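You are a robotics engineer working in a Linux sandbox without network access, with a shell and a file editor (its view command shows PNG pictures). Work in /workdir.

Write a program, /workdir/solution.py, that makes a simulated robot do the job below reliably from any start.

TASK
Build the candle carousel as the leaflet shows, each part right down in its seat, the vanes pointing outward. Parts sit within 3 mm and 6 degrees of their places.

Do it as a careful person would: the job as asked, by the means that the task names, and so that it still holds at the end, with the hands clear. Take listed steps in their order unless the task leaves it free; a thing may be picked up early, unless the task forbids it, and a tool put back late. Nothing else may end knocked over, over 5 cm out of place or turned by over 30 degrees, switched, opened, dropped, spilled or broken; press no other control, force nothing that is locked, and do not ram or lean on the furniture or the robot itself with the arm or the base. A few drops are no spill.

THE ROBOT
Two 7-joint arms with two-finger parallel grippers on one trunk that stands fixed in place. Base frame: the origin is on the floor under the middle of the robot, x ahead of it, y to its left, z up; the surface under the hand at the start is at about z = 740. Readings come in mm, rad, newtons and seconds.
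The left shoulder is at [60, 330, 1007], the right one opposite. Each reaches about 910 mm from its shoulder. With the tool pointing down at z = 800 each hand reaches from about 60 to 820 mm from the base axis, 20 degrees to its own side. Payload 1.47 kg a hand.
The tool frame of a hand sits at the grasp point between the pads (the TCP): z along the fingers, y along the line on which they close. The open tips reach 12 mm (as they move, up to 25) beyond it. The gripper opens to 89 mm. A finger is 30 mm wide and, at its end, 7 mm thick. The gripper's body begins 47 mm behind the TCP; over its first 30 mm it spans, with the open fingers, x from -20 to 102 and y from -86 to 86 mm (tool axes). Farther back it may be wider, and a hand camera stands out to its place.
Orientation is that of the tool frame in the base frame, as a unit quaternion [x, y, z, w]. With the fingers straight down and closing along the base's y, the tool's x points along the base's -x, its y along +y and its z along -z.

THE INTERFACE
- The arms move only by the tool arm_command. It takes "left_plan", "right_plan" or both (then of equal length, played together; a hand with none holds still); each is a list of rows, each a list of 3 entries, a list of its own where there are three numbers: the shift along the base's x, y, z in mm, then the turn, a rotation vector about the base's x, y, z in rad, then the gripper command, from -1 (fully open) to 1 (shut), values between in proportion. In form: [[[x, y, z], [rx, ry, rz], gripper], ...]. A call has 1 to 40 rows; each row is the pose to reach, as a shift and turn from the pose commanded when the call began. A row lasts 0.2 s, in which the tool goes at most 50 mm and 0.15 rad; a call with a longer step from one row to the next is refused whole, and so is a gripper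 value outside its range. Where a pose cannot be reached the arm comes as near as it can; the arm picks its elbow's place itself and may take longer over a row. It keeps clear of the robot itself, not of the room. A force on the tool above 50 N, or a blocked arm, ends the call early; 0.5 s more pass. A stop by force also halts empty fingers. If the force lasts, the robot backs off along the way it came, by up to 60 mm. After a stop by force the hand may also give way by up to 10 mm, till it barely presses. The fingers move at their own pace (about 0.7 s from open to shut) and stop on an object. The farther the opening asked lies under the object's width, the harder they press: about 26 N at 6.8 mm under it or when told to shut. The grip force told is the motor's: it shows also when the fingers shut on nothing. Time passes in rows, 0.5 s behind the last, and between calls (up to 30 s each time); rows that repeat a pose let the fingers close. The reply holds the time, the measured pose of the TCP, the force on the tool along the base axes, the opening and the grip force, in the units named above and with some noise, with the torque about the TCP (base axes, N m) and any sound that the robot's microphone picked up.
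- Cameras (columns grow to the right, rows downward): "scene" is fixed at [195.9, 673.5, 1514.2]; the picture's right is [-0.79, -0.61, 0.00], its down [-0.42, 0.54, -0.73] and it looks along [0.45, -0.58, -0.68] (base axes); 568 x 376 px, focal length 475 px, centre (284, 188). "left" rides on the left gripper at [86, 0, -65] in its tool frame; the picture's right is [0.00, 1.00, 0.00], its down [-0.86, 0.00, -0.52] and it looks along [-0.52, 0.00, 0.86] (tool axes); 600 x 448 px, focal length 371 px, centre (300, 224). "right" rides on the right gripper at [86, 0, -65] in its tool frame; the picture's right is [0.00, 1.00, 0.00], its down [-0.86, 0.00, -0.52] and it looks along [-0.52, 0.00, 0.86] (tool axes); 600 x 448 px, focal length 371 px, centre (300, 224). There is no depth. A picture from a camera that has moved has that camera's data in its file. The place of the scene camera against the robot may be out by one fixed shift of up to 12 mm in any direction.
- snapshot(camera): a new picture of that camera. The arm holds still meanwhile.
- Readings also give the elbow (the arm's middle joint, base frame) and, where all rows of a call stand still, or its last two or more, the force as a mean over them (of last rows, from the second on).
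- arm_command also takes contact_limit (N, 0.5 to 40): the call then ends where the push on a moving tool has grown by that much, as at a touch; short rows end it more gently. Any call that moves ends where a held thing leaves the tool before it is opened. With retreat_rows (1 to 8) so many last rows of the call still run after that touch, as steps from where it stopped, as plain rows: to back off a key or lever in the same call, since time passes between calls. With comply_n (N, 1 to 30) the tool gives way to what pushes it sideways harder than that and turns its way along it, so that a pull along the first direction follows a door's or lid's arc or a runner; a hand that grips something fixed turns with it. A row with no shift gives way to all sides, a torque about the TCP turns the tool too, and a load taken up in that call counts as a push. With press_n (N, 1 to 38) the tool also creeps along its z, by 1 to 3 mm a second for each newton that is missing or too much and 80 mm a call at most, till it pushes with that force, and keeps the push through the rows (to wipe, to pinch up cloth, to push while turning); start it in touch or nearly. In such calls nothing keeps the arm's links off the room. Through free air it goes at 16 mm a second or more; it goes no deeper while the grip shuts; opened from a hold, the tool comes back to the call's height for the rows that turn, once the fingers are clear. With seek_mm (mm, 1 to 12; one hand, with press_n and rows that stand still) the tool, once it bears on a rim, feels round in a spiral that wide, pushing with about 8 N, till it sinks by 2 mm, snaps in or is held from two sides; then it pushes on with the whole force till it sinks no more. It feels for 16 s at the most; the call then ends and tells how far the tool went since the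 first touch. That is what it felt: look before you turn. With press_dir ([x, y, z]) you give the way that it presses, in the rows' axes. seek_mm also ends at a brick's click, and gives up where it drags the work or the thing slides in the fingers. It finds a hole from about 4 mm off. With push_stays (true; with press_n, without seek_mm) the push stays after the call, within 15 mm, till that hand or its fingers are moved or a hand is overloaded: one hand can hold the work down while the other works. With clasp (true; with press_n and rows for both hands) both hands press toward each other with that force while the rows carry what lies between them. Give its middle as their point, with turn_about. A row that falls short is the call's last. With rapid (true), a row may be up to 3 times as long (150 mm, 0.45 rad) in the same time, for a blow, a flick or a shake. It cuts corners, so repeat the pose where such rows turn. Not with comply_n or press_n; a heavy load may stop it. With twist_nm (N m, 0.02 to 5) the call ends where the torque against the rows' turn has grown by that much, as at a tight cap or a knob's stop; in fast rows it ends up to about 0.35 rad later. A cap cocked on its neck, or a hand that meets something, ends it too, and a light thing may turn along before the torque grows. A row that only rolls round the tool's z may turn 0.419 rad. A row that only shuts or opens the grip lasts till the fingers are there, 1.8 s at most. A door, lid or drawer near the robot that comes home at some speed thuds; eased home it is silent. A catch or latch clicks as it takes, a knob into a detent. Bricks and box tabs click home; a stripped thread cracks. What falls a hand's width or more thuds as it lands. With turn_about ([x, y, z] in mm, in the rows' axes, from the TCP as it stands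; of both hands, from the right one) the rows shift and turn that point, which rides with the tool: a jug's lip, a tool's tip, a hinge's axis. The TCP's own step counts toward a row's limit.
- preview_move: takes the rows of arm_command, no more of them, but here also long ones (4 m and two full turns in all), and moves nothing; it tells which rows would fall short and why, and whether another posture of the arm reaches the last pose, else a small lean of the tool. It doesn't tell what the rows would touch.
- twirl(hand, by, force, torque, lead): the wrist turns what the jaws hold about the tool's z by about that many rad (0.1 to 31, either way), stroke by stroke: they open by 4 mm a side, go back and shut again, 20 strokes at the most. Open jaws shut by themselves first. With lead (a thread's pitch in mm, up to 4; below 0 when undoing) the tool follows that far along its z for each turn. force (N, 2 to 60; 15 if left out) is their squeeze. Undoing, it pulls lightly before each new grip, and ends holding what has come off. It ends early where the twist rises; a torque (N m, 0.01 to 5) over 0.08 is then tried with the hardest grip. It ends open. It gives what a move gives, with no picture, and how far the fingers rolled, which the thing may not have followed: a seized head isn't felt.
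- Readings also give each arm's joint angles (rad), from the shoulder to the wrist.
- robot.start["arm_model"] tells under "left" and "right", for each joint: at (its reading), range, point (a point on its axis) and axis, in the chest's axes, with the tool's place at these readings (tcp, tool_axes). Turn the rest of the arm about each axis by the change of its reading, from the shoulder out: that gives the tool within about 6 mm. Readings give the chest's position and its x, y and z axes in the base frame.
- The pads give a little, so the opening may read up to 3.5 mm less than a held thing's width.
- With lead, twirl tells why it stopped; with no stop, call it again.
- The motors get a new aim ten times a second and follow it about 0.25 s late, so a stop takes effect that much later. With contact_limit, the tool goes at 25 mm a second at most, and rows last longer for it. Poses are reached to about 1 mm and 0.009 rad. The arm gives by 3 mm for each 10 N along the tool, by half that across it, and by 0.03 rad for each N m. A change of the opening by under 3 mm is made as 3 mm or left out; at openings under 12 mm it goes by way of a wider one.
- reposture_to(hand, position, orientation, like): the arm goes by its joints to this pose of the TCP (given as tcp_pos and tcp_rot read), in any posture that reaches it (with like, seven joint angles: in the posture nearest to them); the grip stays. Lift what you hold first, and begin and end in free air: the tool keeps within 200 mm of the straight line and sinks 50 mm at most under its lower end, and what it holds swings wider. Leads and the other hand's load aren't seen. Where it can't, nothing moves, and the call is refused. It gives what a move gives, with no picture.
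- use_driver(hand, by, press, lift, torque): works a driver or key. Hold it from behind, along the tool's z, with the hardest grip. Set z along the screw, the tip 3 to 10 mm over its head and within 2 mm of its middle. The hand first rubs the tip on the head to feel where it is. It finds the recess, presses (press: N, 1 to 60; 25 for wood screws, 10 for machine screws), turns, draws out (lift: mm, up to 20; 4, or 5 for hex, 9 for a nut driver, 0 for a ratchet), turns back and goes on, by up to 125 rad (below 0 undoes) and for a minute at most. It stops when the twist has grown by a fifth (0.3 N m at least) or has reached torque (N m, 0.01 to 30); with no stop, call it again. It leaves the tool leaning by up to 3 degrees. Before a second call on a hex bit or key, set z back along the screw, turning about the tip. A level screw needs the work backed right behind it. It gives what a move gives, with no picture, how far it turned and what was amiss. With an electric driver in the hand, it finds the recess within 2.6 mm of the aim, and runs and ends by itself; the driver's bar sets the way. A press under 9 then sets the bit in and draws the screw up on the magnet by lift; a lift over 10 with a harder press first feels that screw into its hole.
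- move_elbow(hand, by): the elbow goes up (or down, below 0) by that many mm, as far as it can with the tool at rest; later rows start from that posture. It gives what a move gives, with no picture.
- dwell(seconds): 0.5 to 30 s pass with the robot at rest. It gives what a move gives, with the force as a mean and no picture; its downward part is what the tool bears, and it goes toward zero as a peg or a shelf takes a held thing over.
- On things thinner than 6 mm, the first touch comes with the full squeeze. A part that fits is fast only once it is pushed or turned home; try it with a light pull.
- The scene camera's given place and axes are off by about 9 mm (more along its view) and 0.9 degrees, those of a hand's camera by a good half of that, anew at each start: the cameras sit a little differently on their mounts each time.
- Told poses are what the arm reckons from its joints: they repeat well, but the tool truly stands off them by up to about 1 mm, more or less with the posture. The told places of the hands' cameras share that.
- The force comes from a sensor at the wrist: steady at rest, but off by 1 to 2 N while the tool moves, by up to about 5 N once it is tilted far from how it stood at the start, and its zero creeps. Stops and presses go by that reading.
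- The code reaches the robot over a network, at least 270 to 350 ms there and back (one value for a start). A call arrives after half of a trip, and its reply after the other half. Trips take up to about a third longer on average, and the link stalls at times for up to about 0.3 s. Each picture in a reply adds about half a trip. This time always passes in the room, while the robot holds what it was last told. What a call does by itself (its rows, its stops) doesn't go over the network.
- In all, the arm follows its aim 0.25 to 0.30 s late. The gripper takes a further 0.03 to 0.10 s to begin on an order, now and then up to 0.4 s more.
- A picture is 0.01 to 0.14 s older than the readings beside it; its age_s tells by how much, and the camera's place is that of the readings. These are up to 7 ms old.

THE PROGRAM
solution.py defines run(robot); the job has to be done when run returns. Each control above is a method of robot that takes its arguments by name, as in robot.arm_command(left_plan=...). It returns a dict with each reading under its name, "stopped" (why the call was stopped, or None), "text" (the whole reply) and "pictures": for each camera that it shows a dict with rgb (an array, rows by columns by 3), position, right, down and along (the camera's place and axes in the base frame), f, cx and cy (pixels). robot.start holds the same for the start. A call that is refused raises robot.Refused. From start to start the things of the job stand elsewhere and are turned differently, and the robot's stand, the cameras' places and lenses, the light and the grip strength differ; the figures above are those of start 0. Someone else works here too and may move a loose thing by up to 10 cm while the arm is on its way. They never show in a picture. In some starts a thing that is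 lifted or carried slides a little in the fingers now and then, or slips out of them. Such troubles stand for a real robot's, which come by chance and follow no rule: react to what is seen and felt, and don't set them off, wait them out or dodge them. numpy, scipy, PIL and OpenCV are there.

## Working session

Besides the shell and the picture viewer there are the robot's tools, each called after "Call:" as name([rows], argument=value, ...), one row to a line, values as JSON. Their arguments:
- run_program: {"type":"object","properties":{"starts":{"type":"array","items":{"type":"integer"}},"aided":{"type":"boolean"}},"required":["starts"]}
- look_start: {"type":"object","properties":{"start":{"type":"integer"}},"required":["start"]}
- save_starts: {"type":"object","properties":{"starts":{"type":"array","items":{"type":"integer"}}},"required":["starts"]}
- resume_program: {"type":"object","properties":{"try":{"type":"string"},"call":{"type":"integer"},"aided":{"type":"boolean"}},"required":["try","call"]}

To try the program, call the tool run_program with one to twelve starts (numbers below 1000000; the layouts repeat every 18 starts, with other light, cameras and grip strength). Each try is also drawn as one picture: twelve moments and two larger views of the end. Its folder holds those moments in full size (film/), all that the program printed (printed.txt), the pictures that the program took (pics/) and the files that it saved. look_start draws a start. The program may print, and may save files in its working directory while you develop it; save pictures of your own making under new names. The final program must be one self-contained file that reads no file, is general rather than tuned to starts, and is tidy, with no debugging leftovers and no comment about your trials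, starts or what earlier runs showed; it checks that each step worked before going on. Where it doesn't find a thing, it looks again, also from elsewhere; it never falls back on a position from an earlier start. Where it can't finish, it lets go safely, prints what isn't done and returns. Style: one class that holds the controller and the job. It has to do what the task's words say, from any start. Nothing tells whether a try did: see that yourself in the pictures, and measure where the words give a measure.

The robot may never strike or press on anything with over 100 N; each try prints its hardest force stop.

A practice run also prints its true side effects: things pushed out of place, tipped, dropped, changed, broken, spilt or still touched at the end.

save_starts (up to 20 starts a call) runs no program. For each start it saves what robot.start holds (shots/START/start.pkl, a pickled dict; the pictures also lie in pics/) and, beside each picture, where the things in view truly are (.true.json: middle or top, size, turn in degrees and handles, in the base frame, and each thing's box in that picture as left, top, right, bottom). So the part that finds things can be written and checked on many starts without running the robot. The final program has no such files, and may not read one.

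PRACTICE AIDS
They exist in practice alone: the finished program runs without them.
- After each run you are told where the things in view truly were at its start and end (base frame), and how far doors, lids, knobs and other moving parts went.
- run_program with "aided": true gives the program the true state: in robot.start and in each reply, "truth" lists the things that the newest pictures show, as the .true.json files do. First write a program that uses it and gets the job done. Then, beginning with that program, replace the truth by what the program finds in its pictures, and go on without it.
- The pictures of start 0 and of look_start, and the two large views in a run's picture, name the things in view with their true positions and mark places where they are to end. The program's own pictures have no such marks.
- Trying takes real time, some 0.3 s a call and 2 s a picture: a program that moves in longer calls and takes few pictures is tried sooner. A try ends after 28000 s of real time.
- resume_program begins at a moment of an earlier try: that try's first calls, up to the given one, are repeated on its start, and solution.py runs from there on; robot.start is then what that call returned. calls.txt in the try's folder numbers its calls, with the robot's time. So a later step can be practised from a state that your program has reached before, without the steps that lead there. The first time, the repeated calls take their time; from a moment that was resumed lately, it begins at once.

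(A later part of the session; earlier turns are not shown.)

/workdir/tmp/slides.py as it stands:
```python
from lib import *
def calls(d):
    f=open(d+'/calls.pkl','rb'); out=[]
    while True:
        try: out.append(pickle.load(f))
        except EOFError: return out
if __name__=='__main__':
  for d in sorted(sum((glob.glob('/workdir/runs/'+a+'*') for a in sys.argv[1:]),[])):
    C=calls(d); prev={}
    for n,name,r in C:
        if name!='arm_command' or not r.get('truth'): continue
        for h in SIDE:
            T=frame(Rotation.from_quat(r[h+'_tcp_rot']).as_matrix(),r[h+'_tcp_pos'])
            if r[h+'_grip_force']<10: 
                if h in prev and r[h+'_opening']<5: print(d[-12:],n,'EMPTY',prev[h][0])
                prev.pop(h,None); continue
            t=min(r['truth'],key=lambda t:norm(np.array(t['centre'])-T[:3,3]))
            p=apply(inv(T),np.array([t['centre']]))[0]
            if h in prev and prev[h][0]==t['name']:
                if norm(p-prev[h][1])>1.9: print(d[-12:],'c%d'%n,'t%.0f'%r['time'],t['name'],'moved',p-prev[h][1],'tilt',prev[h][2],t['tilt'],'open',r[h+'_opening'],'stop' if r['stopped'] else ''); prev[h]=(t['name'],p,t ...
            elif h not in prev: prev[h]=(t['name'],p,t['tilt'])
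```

Call:
run_program(starts=[120,121,122,123,124,125,126,127,128,129,130,131], aided=true)

```text
start 120: the program ran to its end; ended at 1039 s after 494 calls; force stops 0; side effects: none; picture: runs/020_start120/film.png
truly, at the start (base frame, mm): carousel base middle [508.0, 80.0, 760.0], turned -80.0 degrees; carousel turntable middle [417.0, 278.0, 756.0], turned 17.0 degrees; little fir tree middle [770.0, 347.0, 768.0], turned -10.0 degrees; little fir tree middle [721.0, 577.0, 768.0], turned 122.0 degrees; little fir tree middle [352.0, 370.0, 768.0], turned 45.0 degrees; carousel pillar middle [623.0, 335.0, 830.0], turned -90.0 degrees; carousel pillar middle [623.0, 275.0, 830.0], turned -90.0 degrees; cross beam middle [547.0, 334.0, 747.0], turned -90.0 degrees; brass spindle middle [624.0, 393.0, 826.0], turned -90.0 degrees; carousel candle middle [458.0, -325.0, 778.0], turned -90.0 degrees; carousel candle middle [508.0, -325.0, 778.0], turned -90.0 degrees; carousel candle middle [558.0, -325.0, 778.0], turned -90.0 degrees; carousel candle middle [608.0, -325.0, 778.0], turned -90.0 degrees; vane hub middle [381.0, 438.0, 748.0], turned 158.0 degrees; carousel vane middle [440.0, -95.0, 762.0], turned 0.0 degrees; carousel vane middle [440.0, -165.0, 762.0], turned 0.0 degrees
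truly, at the end (base frame, mm): carousel base middle [509.0, 80.0, 760.0], turned -80.0 degrees; carousel turntable middle [508.0, 80.0, 780.0], turned -5.0 degrees; little fir tree middle [481.0, 67.0, 793.0], turned -129.0 degrees; carousel pillar middle [497.0, 145.0, 822.0], turned -112.0 degrees; carousel pillar middle [520.0, 15.0, 822.0], turned -128.0 degrees; cross beam middle [509.0, 79.0, 889.0], turned -80.0 degrees; brass spindle middle [509.0, 80.0, 855.0], turned -124.0 degrees; carousel candle middle [578.0, 31.0, 798.0], turned -77.0 degrees; carousel candle middle [439.0, 128.0, 798.0], turned -50.0 degrees; vane hub middle [509.0, 80.0, 922.0], turned 116.0 degrees; carousel vane middle [574.0, 75.0, 931.0], turned -4.0 degrees; carousel vane middle [444.0, 85.0, 931.0], turned 176.0 degrees; carousel vane middle [546.0, 134.0, 930.0], turned 56.0 degrees
Setback: the tree slipped out of the fingers
Setback: test push
Setback: the tree slipped out of the fingers
Setback: the vane slipped out of the fingers
Setback: no vane can be reached and put in
Setback: no vane can be reached and put in
Setback: no vane can be reached and put in
Setback: no vane can be reached and put in
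Setback: no vane can be reached and put in
Setback: no vane can be reached and put in
Setback: no vane can be reached and put in
Setback: no vane can be reached and put in
Setback: no vane can be reached and put in
Setback: no vane can be reached and put in
Not in their seats: vane

start 121: the simulator could not run this start; take another

start 122: the simulator could not run this start; take another

start 123: the program ran to its end; ended at 1222 s after 574 calls; force stops 0; side effects: none; picture: runs/020_start123/film.png
truly, at the start (base frame, mm): carousel base middle [627.0, -8.0, 760.0], turned 30.0 degrees; carousel turntable middle [468.0, 286.0, 756.0], turned 158.0 degrees; little fir tree middle [446.0, 174.0, 768.0], turned 20.0 degrees; little fir tree middle [790.0, 197.0, 768.0], turned 162.0 degrees; little fir tree middle [704.0, 409.0, 768.0], turned 45.0 degrees; carousel pillar middle [673.0, 235.0, 830.0], turned -90.0 degrees; carousel pillar middle [673.0, 175.0, 830.0], turned -90.0 degrees; cross beam middle [594.0, 246.0, 747.0], turned -85.0 degrees; brass spindle middle [674.0, 293.0, 826.0], turned -90.0 degrees; carousel candle middle [508.0, -425.0, 778.0], turned -90.0 degrees; carousel candle middle [558.0, -425.0, 778.0], turned -90.0 degrees; carousel candle middle [608.0, -425.0, 778.0], turned -90.0 degrees; carousel candle middle [658.0, -425.0, 778.0], turned -90.0 degrees; vane hub middle [420.0, 66.0, 748.0], turned -129.0 degrees; carousel vane middle [392.0, -201.0, 747.0], turned -86.0 degrees; carousel vane middle [490.0, -265.0, 762.0], turned 0.0 degrees
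truly, at the end (base frame, mm): carousel base middle [627.0, -8.0, 760.0], turned 30.0 degrees; carousel turntable middle [627.0, -8.0, 780.0], turned 121.0 degrees; little fir tree middle [653.0, -22.0, 793.0], turned 45.0 degrees; little fir tree middle [602.0, -23.0, 793.0], turned 41.0 degrees; carousel pillar middle [684.0, 25.0, 822.0], turned -73.0 degrees; carousel pillar middle [569.0, -41.0, 822.0], turned -106.0 degrees; cross beam middle [627.0, -8.0, 889.0], turned -150.0 degrees; brass spindle middle [627.0, -7.0, 855.0], turned -106.0 degrees; carousel candle middle [709.0, -31.0, 798.0], turned -166.0 degrees; carousel candle middle [650.0, 74.0, 798.0], turned 76.0 degrees; carousel candle middle [605.0, -90.0, 798.0], turned -123.0 degrees; carousel candle middle [545.0, 14.0, 798.0], turned 29.0 degrees; vane hub middle [627.0, -7.0, 922.0], turned -75.0 degrees; carousel vane middle [580.0, -54.0, 931.0], turned -135.0 degrees; carousel vane middle [673.0, 39.0, 931.0], turned 45.0 degrees; carousel vane middle [609.0, 56.0, 931.0], turned 105.0 degrees
Setback: the tree slipped out of the fingers
Setback: the vane slipped out of the fingers
Setback: test push
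The carousel is built.

start 124: the program ran to its end; ended at 1415 s after 677 calls; force stops 0; side effects: none; picture: runs/020_start124/film.png
truly, at the start (base frame, mm): carousel base middle [658.0, 17.0, 760.0], turned -94.0 degrees; carousel turntable middle [541.0, 267.0, 756.0], turned 173.0 degrees; little fir tree middle [574.0, 167.0, 768.0], turned 109.0 degrees; little fir tree middle [672.0, 168.0, 768.0], turned -93.0 degrees; little fir tree middle [812.0, 286.0, 768.0], turned 130.0 degrees; carousel pillar middle [723.0, 285.0, 830.0], turned -90.0 degrees; carousel pillar middle [723.0, 225.0, 830.0], turned -90.0 degrees; cross beam middle [640.0, 295.0, 747.0], turned -91.0 degrees; brass spindle middle [724.0, 343.0, 826.0], turned -90.0 degrees; carousel candle middle [558.0, -375.0, 778.0], turned -90.0 degrees; carousel candle middle [608.0, -375.0, 778.0], turned -90.0 degrees; carousel candle middle [658.0, -375.0, 778.0], turned -90.0 degrees; carousel candle middle [708.0, -375.0, 778.0], turned -90.0 degrees; vane hub middle [491.0, 374.0, 748.0], turned 146.0 degrees; carousel vane middle [455.0, -51.0, 747.0], turned 108.0 degrees; carousel vane middle [542.0, -193.0, 747.0], turned 61.0 degrees
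truly, at the end (base frame, mm): carousel base middle [658.0, 17.0, 760.0], turned -94.0 degrees; carousel turntable middle [659.0, 17.0, 780.0], turned 159.0 degrees; little fir tree middle [688.0, 21.0, 793.0], turned 118.0 degrees; little fir tree middle [648.0, -11.0, 793.0], turned -56.0 degrees; little fir tree middle [640.0, 40.0, 793.0], turned 141.0 degrees; carousel pillar middle [664.0, 82.0, 822.0], turned -110.0 degrees; carousel pillar middle [710.0, 133.0, 773.0], turned 169.0 degrees; cross beam middle [640.0, 295.0, 747.0], turned -91.0 degrees; brass spindle middle [724.0, 343.0, 826.0], turned -90.0 degrees; carousel candle middle [608.0, -375.0, 778.0], turned -90.0 degrees; carousel candle middle [658.0, -375.0, 778.0], turned -90.0 degrees; vane hub middle [491.0, 374.0, 748.0], turned 146.0 degrees; carousel vane middle [455.0, -51.0, 747.0], turned 108.0 degrees; carousel vane middle [542.0, -193.0, 747.0], turned 61.0 degrees; carousel vane middle [540.0, -285.0, 762.0], turned 0.0 degrees; carousel vane middle [690.0, -145.0, 762.0], turned 0.0 degrees
Setback: the pillar slipped out of the fingers
Setback: no pillar can be reached and put in
Setback: the pillar has been moved
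Setback: a pillar can't be found
Setback: a pillar can't be found
Setback: a pillar can't be found
Setback: a pillar can't be found
Setback: a pillar can't be found
Setback: a pillar can't be found
Setback: a pillar can't be found
Setback: a pillar can't be found
Setback: a pillar can't be found
Not in their seats: pillar, beam, spindle, candle, candle, candle, candle, hub, vane, vane, vane, vane, vane, vane

start 125: the program ran to its end; ended at 1310 s after 611 calls; force stops 0; side effects: none; picture: runs/020_start125/film.png
truly, at the start (base frame, mm): carousel base middle [533.0, -20.0, 760.0], turned -90.0 degrees; carousel turntable middle [459.0, 189.0, 756.0], turned -75.0 degrees; little fir tree middle [373.0, 437.0, 768.0], turned -48.0 degrees; little fir tree middle [570.0, 152.0, 768.0], turned -126.0 degrees; little fir tree middle [478.0, 335.0, 768.0], turned -10.0 degrees; carousel pillar middle [623.0, 235.0, 830.0], turned -90.0 degrees; carousel pillar middle [623.0, 175.0, 830.0], turned -90.0 degrees; cross beam middle [553.0, 462.0, 747.0], turned -7.0 degrees; brass spindle middle [624.0, 293.0, 826.0], turned -90.0 degrees; carousel candle middle [458.0, -425.0, 778.0], turned -90.0 degrees; carousel candle middle [508.0, -425.0, 778.0], turned -90.0 degrees; carousel candle middle [558.0, -425.0, 778.0], turned -90.0 degrees; carousel candle middle [608.0, -425.0, 778.0], turned -90.0 degrees; vane hub middle [670.0, 151.0, 748.0], turned 52.0 degrees; carousel vane middle [351.0, -69.0, 747.0], turned 115.0 degrees; carousel vane middle [464.0, -274.0, 747.0], turned 1.0 degrees
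truly, at the end (base frame, mm): carousel base middle [533.0, -20.0, 760.0], turned -90.0 degrees; carousel turntable middle [533.0, -20.0, 780.0], turned -92.0 degrees; little fir tree middle [517.0, -45.0, 793.0], turned -164.0 degrees; little fir tree middle [563.0, -21.0, 793.0], turned 158.0 degrees; little fir tree middle [519.0, 6.0, 793.0], turned 58.0 degrees; carousel pillar middle [533.0, -86.0, 822.0], turned -119.0 degrees; carousel pillar middle [533.0, 46.0, 822.0], turned -92.0 degrees; cross beam middle [533.0, -20.0, 889.0], turned -90.0 degrees; brass spindle middle [533.0, -20.0, 855.0], turned -121.0 degrees; carousel candle middle [593.0, -80.0, 798.0], turned -76.0 degrees; carousel candle middle [473.0, 40.0, 798.0], turned 74.0 degrees; carousel candle middle [473.0, -80.0, 798.0], turned -45.0 degrees; vane hub middle [533.0, -21.0, 922.0], turned 134.0 degrees; carousel vane middle [578.0, -68.0, 931.0], turned -46.0 degrees; carousel vane middle [515.0, -83.0, 931.0], turned -106.0 degrees; carousel vane middle [551.0, 42.0, 931.0], turned 74.0 degrees
Setback: the tree slipped out of the fingers
Setback: the tree has been moved
Setback: the pillar slipped out of the fingers
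Setback: no pillar can be reached and put in
Setback: the beam slipped out of the fingers
Setback: test push
Setback: the hub slipped out of the fingers
Setback: the vane slipped out of the fingers
Setback: test push
The carousel is built.

start 126: the program ran to its end; ended at 1365 s after 587 calls; force stops 0; side effects: none; picture: runs/020_start126/film.png
truly, at the start (base frame, mm): carousel base middle [667.0, -84.0, 760.0], turned 82.0 degrees; carousel turntable middle [580.0, 193.0, 756.0], turned -100.0 degrees; little fir tree middle [383.0, 59.0, 768.0], turned -62.0 degrees; little fir tree middle [728.0, 295.0, 768.0], turned 70.0 degrees; little fir tree middle [743.0, 173.0, 768.0], turned 177.0 degrees; carousel pillar middle [673.0, 185.0, 830.0], turned -90.0 degrees; carousel pillar middle [673.0, 125.0, 830.0], turned -90.0 degrees; cross beam middle [675.0, 443.0, 747.0], turned -141.0 degrees; brass spindle middle [674.0, 243.0, 826.0], turned -90.0 degrees; carousel candle middle [508.0, -475.0, 778.0], turned -90.0 degrees; carousel candle middle [558.0, -475.0, 778.0], turned -90.0 degrees; carousel candle middle [608.0, -475.0, 778.0], turned -90.0 degrees; carousel candle middle [658.0, -475.0, 778.0], turned -90.0 degrees; vane hub middle [807.0, 260.0, 748.0], turned -130.0 degrees; carousel vane middle [431.0, -83.0, 747.0], turned -163.0 degrees; carousel vane middle [490.0, -315.0, 762.0], turned 0.0 degrees
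truly, at the end (base frame, mm): carousel base middle [636.0, -92.0, 760.0], turned 73.0 degrees; carousel turntable middle [636.0, -92.0, 780.0], turned -136.0 degrees; little fir tree middle [657.0, -113.0, 793.0], turned -125.0 degrees; little fir tree middle [644.0, -63.0, 793.0], turned 54.0 degrees; little fir tree middle [607.0, -99.0, 793.0], turned -64.0 degrees; carousel pillar middle [655.0, -28.0, 822.0], turned -120.0 degrees; carousel pillar middle [616.0, -155.0, 822.0], turned -121.0 degrees; cross beam middle [635.0, -92.0, 889.0], turned 73.0 degrees; brass spindle middle [636.0, -92.0, 855.0], turned -123.0 degrees; carousel candle middle [560.0, -131.0, 798.0], turned -81.0 degrees; carousel candle middle [711.0, -52.0, 798.0], turned -92.0 degrees; carousel candle middle [676.0, -167.0, 798.0], turned -77.0 degrees; carousel candle middle [596.0, -16.0, 798.0], turned 58.0 degrees; vane hub middle [636.0, -92.0, 922.0], turned -150.0 degrees; carousel vane middle [693.0, -125.0, 931.0], turned -30.0 degrees; carousel vane middle [693.0, -59.0, 931.0], turned 30.0 degrees
Setback: the turntable slipped out of the fingers
Setback: the candle slipped out of the fingers
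Setback: a candle isn't right down in its seat
Setback: a candle isn't right down in its seat
The carousel is built.

start 127: the program ran to its end; ended at 1155 s after 518 calls; force stops 0; side effects: none; picture: runs/020_start127/film.png
truly, at the start (base frame, mm): carousel base middle [598.0, -71.0, 760.0], turned -90.0 degrees; carousel turntable middle [447.0, 257.0, 756.0], turned 155.0 degrees; little fir tree middle [651.0, 313.0, 768.0], turned -98.0 degrees; little fir tree middle [401.0, 154.0, 768.0], turned -148.0 degrees; little fir tree middle [828.0, 202.0, 768.0], turned -164.0 degrees; carousel pillar middle [673.0, 185.0, 830.0], turned -90.0 degrees; carousel pillar middle [673.0, 125.0, 830.0], turned -90.0 degrees; cross beam middle [593.0, 155.0, 747.0], turned -80.0 degrees; brass spindle middle [674.0, 243.0, 826.0], turned -90.0 degrees; carousel candle middle [508.0, -475.0, 778.0], turned -90.0 degrees; carousel candle middle [558.0, -475.0, 778.0], turned -90.0 degrees; carousel candle middle [608.0, -475.0, 778.0], turned -90.0 degrees; carousel candle middle [658.0, -475.0, 778.0], turned -90.0 degrees; vane hub middle [394.0, -15.0, 748.0], turned 128.0 degrees; carousel vane middle [490.0, -245.0, 762.0], turned 0.0 degrees; carousel vane middle [490.0, -315.0, 762.0], turned 0.0 degrees
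truly, at the end (base frame, mm): carousel base middle [598.0, -71.0, 760.0], turned -90.0 degrees; carousel turntable middle [599.0, -71.0, 780.0], turned 123.0 degrees; little fir tree middle [597.0, -41.0, 793.0], turned -95.0 degrees; little fir tree middle [574.0, -87.0, 793.0], turned 43.0 degrees; little fir tree middle [626.0, -84.0, 793.0], turned 155.0 degrees; carousel pillar middle [599.0, -137.0, 822.0], turned -135.0 degrees; carousel pillar middle [598.0, -5.0, 822.0], turned -106.0 degrees; cross beam middle [599.0, -71.0, 889.0], turned -90.0 degrees; brass spindle middle [599.0, -71.0, 855.0], turned -105.0 degrees; carousel candle middle [659.0, -131.0, 798.0], turned -61.0 degrees; carousel candle middle [658.0, -10.0, 798.0], turned -59.0 degrees; carousel candle middle [539.0, -132.0, 798.0], turned 89.0 degrees; carousel candle middle [538.0, -11.0, 798.0], turned -43.0 degrees; vane hub middle [599.0, -71.0, 922.0], turned 107.0 degrees; carousel vane middle [492.0, -259.0, 758.0], turned -1.0 degrees; carousel vane middle [662.0, -86.0, 931.0], turned -13.0 degrees
Setback: the tree slipped out of the fingers
Setback: the beam has been moved
Setback: the vane slipped out of the fingers
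Setback: the vane has been moved
Setback: the vane has been moved
Setback: the vane has been moved
Setback: no vane can be reached and put in
Setback: no vane can be reached and put in
Setback: no vane can be reached and put in
Setback: no vane can be reached and put in
Setback: no vane can be reached and put in
Setback: no vane can be reached and put in
Setback: no vane can be reached and put in
Setback: no vane can be reached and put in
Setback: no vane can be reached and put in
Setback: no vane can be reached and put in
Not in their seats: vane

start 128: the program ran to its end; ended at 632 s after 300 calls; force stops 0; side effects: none; picture: runs/020_start128/film.png
truly, at the start (base frame, mm): carousel base middle [479.0, 16.0, 760.0], turned -87.0 degrees; carousel turntable middle [384.0, 263.0, 756.0], turned 11.0 degrees; little fir tree middle [473.0, 257.0, 768.0], turned -79.0 degrees; little fir tree middle [487.0, 304.0, 768.0], turned -55.0 degrees; little fir tree middle [571.0, 507.0, 768.0], turned 107.0 degrees; carousel pillar middle [623.0, 285.0, 830.0], turned -90.0 degrees; carousel pillar middle [623.0, 225.0, 830.0], turned -90.0 degrees; cross beam middle [654.0, 82.0, 747.0], turned -105.0 degrees; brass spindle middle [624.0, 343.0, 826.0], turned -90.0 degrees; carousel candle middle [458.0, -375.0, 778.0], turned -90.0 degrees; carousel candle middle [508.0, -375.0, 778.0], turned -90.0 degrees; carousel candle middle [558.0, -375.0, 778.0], turned -90.0 degrees; carousel candle middle [608.0, -375.0, 778.0], turned -90.0 degrees; vane hub middle [698.0, 330.0, 748.0], turned 98.0 degrees; carousel vane middle [440.0, -145.0, 762.0], turned 0.0 degrees; carousel vane middle [440.0, -215.0, 762.0], turned 0.0 degrees
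truly, at the end (base frame, mm): carousel base middle [479.0, 16.0, 760.0], turned -87.0 degrees; little fir tree middle [445.0, 79.0, 772.0], turned 75.0 degrees; carousel pillar middle [475.0, 82.0, 822.0], turned -112.0 degrees; brass spindle middle [689.0, 160.0, 746.0], turned -109.0 degrees; vane hub middle [698.0, 330.0, 748.0], turned 98.0 degrees; carousel vane middle [359.0, -317.0, 747.0], turned -106.0 degrees
Setback: the tree slipped out of the fingers
Setback: test push
Setback: the spindle slipped out of the fingers
Setback: the grip on the spindle isn't right
Setback: the grip on the spindle isn't right
Setback: the spindle has been moved
Setback: the spindle has been moved
Setback: no spindle can be reached and put in
Setback: no spindle can be reached and put in
Setback: no spindle can be reached and put in
Setback: no spindle can be reached and put in
Setback: no spindle can be reached and put in
Not in their seats: spindle, candle, candle, candle, candle, hub, vane, vane, vane, vane, vane, vane

start 129: the program ran to its end; ended at 1355 s after 710 calls; force stops 0; side effects: none; picture: runs/020_start129/film.png
truly, at the start (base frame, mm): carousel base middle [614.0, -33.0, 760.0], turned -82.0 degrees; carousel turntable middle [559.0, 201.0, 756.0], turned 144.0 degrees; little fir tree middle [442.0, 316.0, 768.0], turned 1.0 degrees; little fir tree middle [766.0, 126.0, 768.0], turned 125.0 degrees; little fir tree middle [868.0, 346.0, 768.0], turned 6.0 degrees; carousel pillar middle [723.0, 235.0, 830.0], turned -90.0 degrees; carousel pillar middle [723.0, 175.0, 830.0], turned -90.0 degrees; cross beam middle [577.0, 314.0, 747.0], turned -172.0 degrees; brass spindle middle [724.0, 293.0, 826.0], turned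 -90.0 degrees; carousel candle middle [558.0, -425.0, 778.0], turned -90.0 degrees; carousel candle middle [608.0, -425.0, 778.0], turned -90.0 degrees; carousel candle middle [658.0, -425.0, 778.0], turned -90.0 degrees; carousel candle middle [708.0, -425.0, 778.0], turned -90.0 degrees; vane hub middle [811.0, 248.0, 748.0], turned -166.0 degrees; carousel vane middle [442.0, -182.0, 747.0], turned -93.0 degrees; carousel vane middle [562.0, -199.0, 747.0], turned -3.0 degrees
truly, at the end (base frame, mm): carousel base middle [614.0, -33.0, 760.0], turned -82.0 degrees; carousel turntable middle [615.0, -33.0, 780.0], turned 128.0 degrees; little fir tree middle [591.0, -51.0, 793.0], turned 28.0 degrees; little fir tree middle [642.0, -44.0, 793.0], turned 38.0 degrees; little fir tree middle [611.0, -3.0, 793.0], turned -71.0 degrees; carousel pillar middle [624.0, -98.0, 822.0], turned -137.0 degrees; carousel pillar middle [605.0, 32.0, 822.0], turned -95.0 degrees; cross beam middle [595.0, 279.0, 752.0], turned -163.0 degrees; brass spindle middle [724.0, 293.0, 826.0], turned -90.0 degrees; carousel candle middle [558.0, -425.0, 778.0], turned -90.0 degrees; carousel candle middle [608.0, -425.0, 778.0], turned -90.0 degrees; carousel candle middle [658.0, -425.0, 778.0], turned -90.0 degrees; carousel candle middle [708.0, -425.0, 778.0], turned -90.0 degrees; vane hub middle [811.0, 248.0, 748.0], turned -166.0 degrees; carousel vane middle [442.0, -182.0, 747.0], turned -93.0 degrees; carousel vane middle [562.0, -199.0, 747.0], turned -3.0 degrees
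Setback: the tree slipped out of the fingers
Setback: the beam slipped out of the fingers
Setback: a beam can't be found
Setback: a beam can't be found
Setback: a beam can't be found
Setback: a beam can't be found
Setback: a beam can't be found
Setback: a beam can't be found
Setback: a beam can't be found
Setback: a beam can't be found
Setback: a beam can't be found
Not in their seats: beam, spindle, candle, candle, candle, candle, hub, vane, vane, vane, vane, vane, vane

start 130: the program ran to its end; ended at 1778 s after 863 calls; force stops 0; side effects: none; picture: runs/020_start130/film.png
truly, at the start (base frame, mm): carousel base middle [566.0, 64.0, 760.0], turned -88.0 degrees; carousel turntable middle [459.0, 294.0, 756.0], turned -114.0 degrees; little fir tree middle [540.0, 509.0, 768.0], turned -61.0 degrees; little fir tree middle [719.0, 223.0, 768.0], turned -38.0 degrees; little fir tree middle [461.0, 554.0, 768.0], turned -87.0 degrees; carousel pillar middle [623.0, 335.0, 830.0], turned -90.0 degrees; carousel pillar middle [623.0, 275.0, 830.0], turned -90.0 degrees; cross beam middle [563.0, 348.0, 747.0], turned -100.0 degrees; brass spindle middle [624.0, 393.0, 826.0], turned -90.0 degrees; carousel candle middle [458.0, -325.0, 778.0], turned -90.0 degrees; carousel candle middle [508.0, -325.0, 778.0], turned -90.0 degrees; carousel candle middle [558.0, -325.0, 778.0], turned -90.0 degrees; carousel candle middle [608.0, -325.0, 778.0], turned -90.0 degrees; vane hub middle [348.0, 358.0, 748.0], turned -8.0 degrees; carousel vane middle [335.0, -126.0, 747.0], turned -81.0 degrees; carousel vane middle [440.0, -165.0, 762.0], turned 0.0 degrees
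truly, at the end (base frame, mm): carousel base middle [566.0, 64.0, 760.0], turned -88.0 degrees; carousel turntable middle [566.0, 63.0, 780.0], turned -118.0 degrees; little fir tree middle [593.0, 49.0, 793.0], turned 2.0 degrees; little fir tree middle [565.0, 93.0, 793.0], turned -79.0 degrees; little fir tree middle [541.0, 48.0, 793.0], turned -160.0 degrees; carousel pillar middle [568.0, -3.0, 822.0], turned -128.0 degrees; carousel pillar middle [592.0, 185.0, 773.0], turned -22.0 degrees; cross beam middle [564.0, 348.0, 747.0], turned -100.0 degrees; carousel candle middle [458.0, -325.0, 778.0], turned -90.0 degrees; carousel candle middle [508.0, -325.0, 778.0], turned -90.0 degrees; carousel candle middle [558.0, -325.0, 778.0], turned -90.0 degrees; carousel candle middle [608.0, -325.0, 778.0], turned -90.0 degrees; vane hub middle [348.0, 358.0, 748.0], turned -8.0 degrees; carousel vane middle [335.0, -126.0, 747.0], turned -81.0 degrees; carousel vane middle [440.0, -165.0, 762.0], turned 0.0 degrees; carousel vane middle [440.0, -235.0, 762.0], turned 0.0 degrees
Setback: the turntable slipped out of the fingers
Setback: the turntable slipped out of the fingers
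Setback: test push
Setback: the tree slipped out of the fingers
Setback: test push
Setback: the arm fell short of its goal
Setback: the pillar slipped out of the fingers
Setback: a pillar can't be found
Setback: a pillar can't be found
Setback: a pillar can't be found
Setback: a pillar can't be found
Setback: a pillar can't be found
Setback: a pillar can't be found
Setback: a pillar can't be found
Setback: a pillar can't be found
Setback: a pillar can't be found
Setback: a pillar can't be found
Not in their seats: pillar, beam, spindle, candle, candle, candle, candle, hub, vane, vane, vane, vane, vane, vane

start 131: the program ran to its end; ended at 1744 s after 716 calls; force stops 0; side effects: none; picture: runs/020_start131/film.png
truly, at the start (base frame, mm): carousel base middle [556.0, 6.0, 760.0], turned 95.0 degrees; carousel turntable middle [536.0, 262.0, 756.0], turned -74.0 degrees; little fir tree middle [433.0, 231.0, 768.0], turned 33.0 degrees; little fir tree middle [536.0, 497.0, 768.0], turned 112.0 degrees; little fir tree middle [795.0, 308.0, 768.0], turned -90.0 degrees; carousel pillar middle [723.0, 235.0, 830.0], turned -90.0 degrees; carousel pillar middle [723.0, 175.0, 830.0], turned -90.0 degrees; cross beam middle [652.0, 230.0, 747.0], turned 110.0 degrees; brass spindle middle [724.0, 293.0, 826.0], turned -90.0 degrees; carousel candle middle [558.0, -425.0, 778.0], turned -90.0 degrees; carousel candle middle [608.0, -425.0, 778.0], turned -90.0 degrees; carousel candle middle [658.0, -425.0, 778.0], turned -90.0 degrees; carousel candle middle [708.0, -425.0, 778.0], turned -90.0 degrees; vane hub middle [774.0, 77.0, 748.0], turned -111.0 degrees; carousel vane middle [540.0, -195.0, 762.0], turned 0.0 degrees;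 carousel vane middle [540.0, -265.0, 762.0], turned 0.0 degrees
truly, at the end (base frame, mm): carousel base middle [557.0, 4.0, 760.0], turned 96.0 degrees; carousel turntable middle [557.0, 4.0, 780.0], turned -99.0 degrees; little fir tree middle [538.0, -20.0, 793.0], turned -87.0 degrees; little fir tree middle [546.0, 32.0, 793.0], turned -99.0 degrees; carousel pillar middle [550.0, 69.0, 822.0], turned -101.0 degrees; carousel pillar middle [563.0, -62.0, 822.0], turned -130.0 degrees; cross beam middle [557.0, 4.0, 889.0], turned 96.0 degrees; brass spindle middle [557.0, 4.0, 855.0], turned -115.0 degrees; carousel candle middle [623.0, -50.0, 798.0], turned -69.0 degrees; carousel candle middle [491.0, 57.0, 798.0], turned -39.0 degrees; vane hub middle [557.0, 4.0, 922.0], turned -130.0 degrees; carousel vane middle [622.0, -6.0, 931.0], turned -10.0 degrees; carousel vane middle [493.0, 15.0, 931.0], turned 170.0 degrees; carousel vane middle [534.0, 66.0, 931.0], turned 110.0 degrees; carousel vane middle [580.0, -57.0, 931.0], turned -70.0 degrees; carousel vane middle [599.0, 55.0, 931.0], turned 50.0 degrees
Setback: the tree slipped out of the fingers
Setback: test push
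Setback: the fingers met something beside the tree
Setback: the hub slipped out of the fingers
Setback: test push
Setback: the vane slipped out of the fingers
Setback: test push
Setback: there is no clear way for the arm
The carousel is built.
```

```bash
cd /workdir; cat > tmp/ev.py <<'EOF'
"""python ev.py RUN from_p to_p : events with truth"""
import sys,glob
d=glob.glob('/workdir/runs/'+sys.argv[1])[0]; last=None
for l in open(d+'/log.txt'):
    w=l.split()
    if len(w)>3 and w[1][0]=='p' and w[1][1:].isdigit() and int(sys.argv[2])<=int(w[1][1:])<=int(sys.argv[3]) and w[3] not in('assembly','reposture'):
        t=' '.join(w[3:])
        if w[3]=='TRUTH': t=' '.join(w[3:8]+w[-2:])
        if t!=last: print(w[1],w[2],t[:150])
        last=t
EOF
grep -h "TEST DROP\|drops" runs/020_start{120,124,127,128,129,130}/log.txt | cut -c1-120; python tmp/ev.py 020_start128 20 130 | grep -v "load\|try\|DOWN" | head -120
```

```text
0/0 p0 c0 drops {'tree': 0.15, 'vane': 0.18}
151/189 p29 c73 TEST DROP tree 1 10 [442.82 305.99 841.85]
760/933 p143 c376 TEST DROP vane 1 8 [509.66 -86.44 877.93]
0/0 p0 c0 drops {'pillar': 0.34, 'hub': 0.28}
271/330 p53 c135 TEST DROP pillar 1 4 [681.92 117.01 874.7 ]
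0/0 p0 c0 drops {'tree': 0.52, 'vane': 0.05}
170/214 p29 c74 TEST DROP tree 4 9 [569.44  -3.33 854.77]
764/972 p146 c380 TEST DROP vane 1 26 [ 471.88 -246.66  924.72]
0/0 p0 c0 drops {'tree': 0.54}
153/189 p29 c73 TEST DROP tree 3 7 [511.85  70.28 838.15]
0/0 p0 c0 drops {'tree': 0.42, 'beam': 0.25}
157/199 p29 c75 TEST DROP tree 4 11 [611.1  152.85 852.35]
377/425 p75 c196 TEST DROP beam 3 14 [624.47 220.63 879.  ]
0/0 p0 c0 drops {'turntable': 0.34, 'tree': 0.37, 'pillar': 0.05}
151/173 p27 c68 TEST DROP turntable 2 7 [540.58 170.76 823.8 ]
253/273 p45 c118 TEST DROP tree 7 19 [531.75 409.04 995.95]
458/473 p79 c219 TEST DROP pillar 1 9 [618.79 161.55 897.11]
p20 c48 refit turntable 0.99 189 [ 0.2 -0.11 0. 0. -0. -0.02] [ 0.01 -0.21 0.22]
p21 c50 refit turntable 0.95 178 [ 0.07 0.07 0. 0. -0. 0.03] [ 0. -0.17 0.31]
p21 c51 gripped turntable 16.80 [-0.18 -0.15 -0.3 0.06 -0.09 -0.18]
p26 c64 SEATED turntable 0.99 362 [-0.32 0.16 0.47 -0.19 0. -0.19]
p26 c64 PLAN tree left 1.20 pitch 0
p27 c66 refit tree 0.91 72 [ 0.12 0.44 -0. 0. -0. 0.03] [ 0. 0.04 -0.02]
p28 c68 refit tree 0.99 112 [-0.17 0.09 0. 0. -0. -0.04] [0. 0.02 0. ]
p29 c70 refit tree 1.00 140 [ 0.05 -0.14 -0. 0. -0. -0.17] [ 0.11 -0.16 -0.09]
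p29 c71 gripped tree 22.70 [ 0.29 -0.11 -0.45 0.06 0.1 -0.21]
p29 c73 TEST DROP tree 3 7 [511.85 70.28 838.15]
p29 c74 TROUBLE the tree slipped out of the fingers
p30 c76 TRUTH tree (586.00 159.00 750.00) tilt 102
p32 c80 SEARCH {} tree [602.6 178.34 755.5 106.04 52.03 -88.04]
p32 c80 SLIDE tree left [-47.63 27.5 ] [585.9 156.77 750.4 ]
p33 c82 TRUTH tree (586.00 159.00 750.00) tilt 102
p33 c82 refit tree 0.94 91 [ 0.04 1.11 -0. 0.13 -0.18 0.16] [-0. 0.01 -0.01]
p33 c87 TROUBLE test push
p34 c89 TRUTH tree (543.00 176.00 750.00) tilt 101
p36 c93 SEARCH {} tree [546.67 201.18 755.5 81.57 73.88 -67.72]
p36 c93 PLAN tree left 2.10 pitch 8
p37 c95 TRUTH tree (543.00 176.00 750.00) tilt 101
p37 c95 refit tree 0.92 75 [-0.58 0.82 0. 0. 0. -0.01] [-0.03 0.04 -0. ]
p38 c97 TRUTH tree (543.00 176.00 750.00) tilt 101
p38 c97 refit tree 0.98 100 [-0.01 -0.18 -0. 0. -0. -0.08] [ 0.1 -0.05 -0. ]
p39 c99 TRUTH tree (543.00 176.00 750.00) tilt 101
p39 c99 refit tree 0.98 133 [ 0.05 -0.1 -0. 0. -0. -0.92] [ 0.18 -0.11 -0.01]
p39 c100 gripped tree 22.70 [-0.13 0.21 -0.41 -0.15 -0.06 0.65]
p40 c103 TRUTH tree (543.00 176.00 750.00) tilt 101
p41 c105 TRUTH tree (543.00 176.00 750.00) tilt 101
p42 c109 TRUTH tree (543.00 176.00 750.00) tilt 101
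p44 c113 SEATED tree 0.97 206 [ 0.41 -0.23 0.87 0.06 0.23 0.03]
p44 c113 PLAN tree left 1.20 pitch 0
p45 c115 TRUTH tree (543.00 176.00 750.00) tilt 101
p45 c115 refit tree 0.95 71 [-0.67 -0.28 0. 0. 0. 0.23] [-0.03 0.01 -0.01]
p46 c117 TRUTH tree (543.00 176.00 750.00) tilt 101
p46 c117 refit tree 0.99 110 [-0.2 -0.11 0. 0. -0. 1.18] [-0. -0. 0.]
p47 c119 TRUTH tree (543.00 176.00 750.00) tilt 101
p47 c119 refit tree 0.92 142 [-0.13 0.09 0. 0. -0. -1.07] [-0.06 0.05 0.11]
p47 c120 gripped tree 22.70 [ 0.02 -0.25 0.45 -0.01 -0.11 0.95]
p48 c123 TRUTH tree (543.00 176.00 750.00) tilt 101
p49 c125 TRUTH tree (543.00 176.00 750.00) tilt 101
p50 c129 TRUTH tree (543.00 176.00 750.00) tilt 101
p51 c131 TRUTH tree (485.00 45.00 793.00) tilt 0
p52 c133 TRUTH tree (543.00 176.00 750.00) tilt 101
p52 c133 TRUTH tree (485.00 45.00 793.00) tilt 0
p52 c133 SEATED tree 0.92 192 [ 0.15 -0.04 0.44 -0.11 -0.13 -0.03]
p52 c133 RELAY tree left 11.70 [415.72 72.04 766.59]
p53 c135 TRUTH tree (543.00 176.00 750.00) tilt 101
p53 c135 refit tree 0.97 89 [-0.11 0.52 -0.01 1.36 -0.02 -0.46] [ 0. 0.05 -0.02]
p54 c137 refit tree 0.96 103 [-0.19 0.29 -0.07 0.33 -0.13 -0.02] [-0.03 0.14 -0.1 ]
p55 c139 refit tree 0.82 113 [ 0.06 -0.33 0.1 -0.42 0.57 0.12] [0.04 0.12 0.07]
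p55 c140 gripped tree 22.40 [ 0.29 -0.54 0.39 -0.73 0.76 0.24]
p55 c146 PLAN tree left 4.10 pitch 0
p56 c148 refit tree 0.92 72 [ 0.35 -0.19 0. 0. -0. 0.29] [-0. 0.05 -0. ]
p57 c150 refit tree 0.97 109 [ 0.08 -0.07 0. -0. 0. 0.1 ] [ 0.06 -0.05 -0.12]
p58 c152 refit tree 1.00 132 [-0.3 0.11 -0. -0. 0. 2.54] [-0.01 -0.02 -0.2 ]
p58 c153 gripped tree 22.70 [ 0.63 -0.7 -0.25 0.33 0.22 -2.43]
p61 c162 TRUTH turntable (478.00 16.00 781.00) tilt 3
p61 c162 TRUTH tree (500.00 -4.00 794.00) tilt 3
p61 c162 TRUTH tree (483.00 45.00 794.00) tilt 3
p63 c166 SEATED tree 0.89 189 [ 0.09 -0.12 0.06 -0.25 0.06 -0.09]
p63 c166 PLAN pillar left 0.20 pitch 0
p64 c168 refit pillar 0.62 115 [ 0.43 -0.35 -0. -0. -0. 0.21] [ 0.1 -0.02 0.03]
p65 c170 refit pillar 0.89 201 [ 0.52 0.57 0. -0. -0. 1.5 ] [ 0.04 -0.01 -0.2 ]
p66 c172 refit pillar 0.73 248 [-0.21 0.07 0. -0. -0. 0.23] [-0.18 -0.04 -0.04]
p66 c173 gripped pillar 17.60 [ 0.56 -0.08 -0.2 -0.03 0.22 -0.24]
p71 c186 SEATED pillar 0.72 376 [-0.09 0.08 0.47 0.07 0.17 0.07]
p71 c186 PLAN pillar left 0.20 pitch 0
p72 c188 refit pillar 0.65 110 [ 0.02 -1.15 0. -0. -0. -0.21] [ 0.14 -0.06 0.05]
p73 c190 refit pillar 0.88 198 [ 0.1 1.54 -0. -0. -0. -0.07] [ 0.17 -0.02 -0.45]
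p74 c192 refit pillar 0.77 258 [-0.34 -0.42 -0. -0. -0. -1.91] [ 0.03 -0.06 -0.54]
p74 c193 gripped pillar 17.60 [ 0.39 0.38 -1.2 0.02 -0.15 2.09]
p79 c208 SEATED pillar 0.71 373 [-0. -0.15 0.19 -0.15 0.06 0.05]
p79 c208 PLAN beam left 0.30 pitch 0
p80 c210 refit beam 1.00 296 [ 0.42 0.26 -0. -0. 0. 0. ] [ 0.01 0.06 -0.64]
p81 c212 refit beam 0.98 355 [ 0.12 0.28 -0. -0. 0. 0. ] [ 0.08 0.29 -0.89]
p82 c214 refit beam 0.91 277 [ 0.12 0.1 -0. -0. 0. 0.04] [ 0.19 0.37 -0.49]
p82 c215 gripped beam 24.00 [ 0.46 0.26 -1.01 -0.04 -0.32 -0.09]
p87 c228 SEATED beam 0.84 590 [-0.25 -0.03 0.22 -0.07 0.43 0.01]
p87 c228 PLAN spindle left 1.70 pitch 0
p88 c230 refit spindle 0.85 84 [-1.02 -0.72 0. -0.08 0.28 0.31] [-0.07 0. 0.05]
p89 c232 refit spindle 0.94 142 [-0.79 1.53 0. 0.2 0.25 0.35] [-0.06 0.18 0.14]
p90 c234 refit spindle 0.99 189 [-1.19 1.31 -0. 0.56 0.55 0.17] [-0.11 0.17 0.02]
p90 c235 gripped spindle 16.00 [-1.15 -0.98 0.11 0.42 -0.82 -0.11]
p90 c237 astray left [62.16 68.2 6.65 0.75 -0.08 6.71] stopped in row 8 (left hand): the held thing left the tool; the commanded pose is now the measured one
p90 c237 TROUBLE the spindle slipped out of the fingers
p91 c239 TRUTH tree (445.00 79.00 772.00) tilt 102
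p93 c243 SEARCH {} spindle [ 826.59 109.76 742.7 -114.26 20.01 118.39]
p93 c243 PLAN spindle left 5.70 pitch -89
p94 c245 TRUTH tree (445.00 79.00 772.00) tilt 102
p94 c245 TRUTH spindle (690.00 162.00 746.00) tilt 88
p94 c245 refit spindle 0.46 202 [-2.28 -3.19 0. 0.52 1.33 -2.22] [-0.23 0.05 0.13]
p95 c247 TRUTH tree (445.00 79.00 772.00) tilt 102
p95 c247 TRUTH spindle (690.00 162.00 746.00) tilt 88
p95 c247 refit spindle 0.61 217 [-0.95 -0.05 0.01 0.25 0.72 -0.34] [-0.27 0.05 0.22]
p96 c249 TRUTH tree (445.00 79.00 772.00) tilt 102
p96 c249 TRUTH spindle (690.00 162.00 746.00) tilt 88
p96 c249 refit spindle 0.58 222 [-0.94 0.02 0. -0.6 0.25 -0.02] [-0.41 -0.59 0.15]
p96 c250 gripped spindle 0.00 [-0.94 -0.29 0.45 -0.9 0.02 -0.12]
p96 c251 TROUBLE the grip on the spindle isn't right
p97 c254 TRUTH tree (445.00 79.00 772.00) tilt 102
p99 c258 SEARCH {} spindle [ 824.08 106.41 742.7 -113.73 22.26 116.32]
p99 c258 PLAN spindle left 6.00 pitch -89
p100 c260 TRUTH tree (445.00 79.00 772.00) tilt 102
p100 c260 TRUTH spindle (690.00 162.00 746.00) tilt 88
p100 c260 refit spindle 0.61 204 [-0.22 0.32 0.01 1.25 2.81 -0.29] [0.19 0.96 0.17]
p101 c262 TRUTH tree (445.00 79.00 772.00) tilt 102
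p101 c262 TRUTH spindle (690.00 162.00 746.00) tilt 88
p101 c262 refit spindle 0.62 217 [-0.13 0.89 0.02 0.14 0.42 0.31] [-0.33 0.02 0.26]
p102 c264 TRUTH tree (445.00 79.00 772.00) tilt 102
p102 c264 TRUTH spindle (690.00 162.00 746.00) tilt 88
p102 c264 refit spindle 0.61 222 [-1.57 0.27 0.03 -0.34 -0.45 -0.16] [-0.15 -0.33 0.08]
p102 c265 gripped spindle 0.00 [-2.32 0.5 -0.12 -0.22 0.33 0.28]
p102 c266 TROUBLE the grip on the spindle isn't right
p103 c269 TRUTH tree (445.00 79.00 772.00) tilt 102
p105 c273 SEARCH {} spindle [ 827.56 100.15 742.7 -112.8 23.31 115.75]
p105 c273 PLAN spindle left 7.40 pitch 89
p106 c277 TRUTH tree (445.00 79.00 772.00) tilt 102
p106 c277 TRUTH spindle (689.00 160.00 746.00) tilt 88
p106 c277 refit spindle 0.46 117 [-1.92 -0.7 0. -0.06 -0.18 -1.58] [-0.02 0.09 0.02]
```

```bash
cd /workdir/tmp; python ov2.py 020_start128 91 92 93 94 k=spindle next
```

```text
(no output)
```

View /workdir/tmp/a.png

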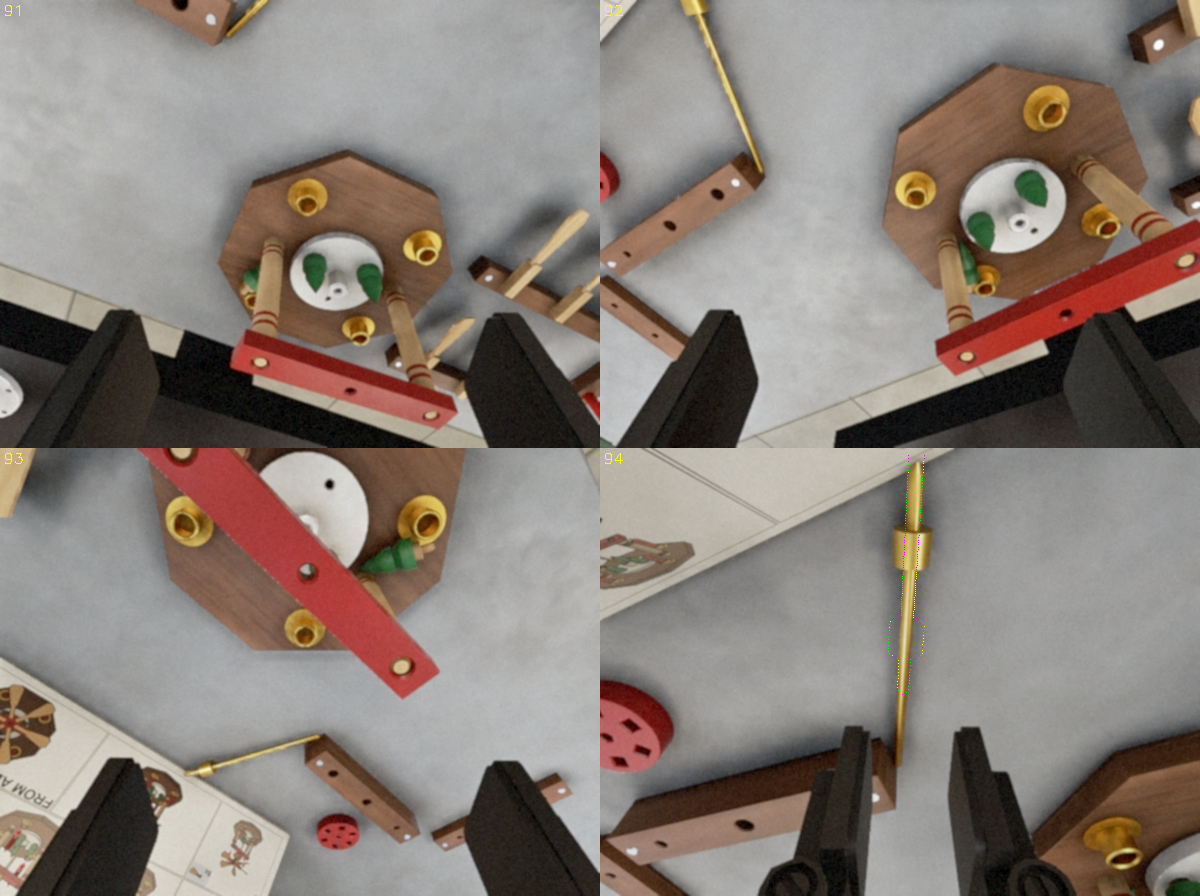

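```bash
cd /workdir/tmp; python - <<'EOF'
from slides import *
last=None
for n,name,r in calls('/workdir/runs/020_start128'):
    if 158<=n<=241 and r.get('truth'):
        T=sorted((tuple(t['centre']),t['tilt']) for t in r['truth'] if t['name'].endswith(('tree','spindle')))
        if T!=last: print(n,name[:5],r.get('time'),r.get('left_tcp_pos'),T)
        last=T
EOF
```

```text
158 snaps None None [((451.0, 6.0, 806.0), 0), ((485.0, 45.0, 793.0), 0), ((502.0, -4.0, 793.0), 0), ((624.0, 343.0, 826.0), 1)]
159 arm_c 336.9 [452.4, 5.3, 815.2] [((451.0, 6.0, 804.0), 0), ((485.0, 45.0, 793.0), 0), ((502.0, -4.0, 793.0), 0), ((624.0, 343.0, 826.0), 1)]
160 arm_c 339.8 [451.8, 5.6, 805.9] [((450.0, 6.0, 795.0), 1), ((485.0, 45.0, 793.0), 0), ((501.0, -4.0, 793.0), 0), ((624.0, 343.0, 826.0), 1)]
161 arm_c 341.6 [452.2, 5.2, 803.8] [((451.0, 6.0, 793.0), 1), ((483.0, 45.0, 794.0), 3), ((501.0, -4.0, 794.0), 3), ((624.0, 343.0, 826.0), 1)]
162 snaps None None [((451.0, 6.0, 793.0), 1), ((483.0, 45.0, 794.0), 3), ((500.0, -4.0, 794.0), 3), ((624.0, 343.0, 826.0), 1)]
163 arm_c 343.5 [452.0, 5.2, 803.7] [((451.0, 6.0, 793.0), 0), ((484.0, 46.0, 793.0), 0), ((502.0, -3.0, 793.0), 0), ((624.0, 343.0, 826.0), 1)]
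236 arm_c 459.7 [624.7, 341.6, 945.3] [((451.0, 6.0, 793.0), 0), ((484.0, 46.0, 793.0), 0), ((502.0, -3.0, 793.0), 0), ((624.0, 343.0, 876.0), 1)]
237 arm_c 462.3 [540.7, 85.1, 1073.6] [((458.0, 49.0, 784.0), 101), ((486.0, 45.0, 793.0), 0), ((501.0, -4.0, 793.0), 0), ((592.0, 68.0, 760.0), 95)]
238 arm_c 465.8 [591.7, 111.3, 994.6] [((445.0, 79.0, 772.0), 102), ((486.0, 45.0, 793.0), 0), ((501.0, -4.0, 793.0), 0), ((690.0, 162.0, 746.0), 88)]
```

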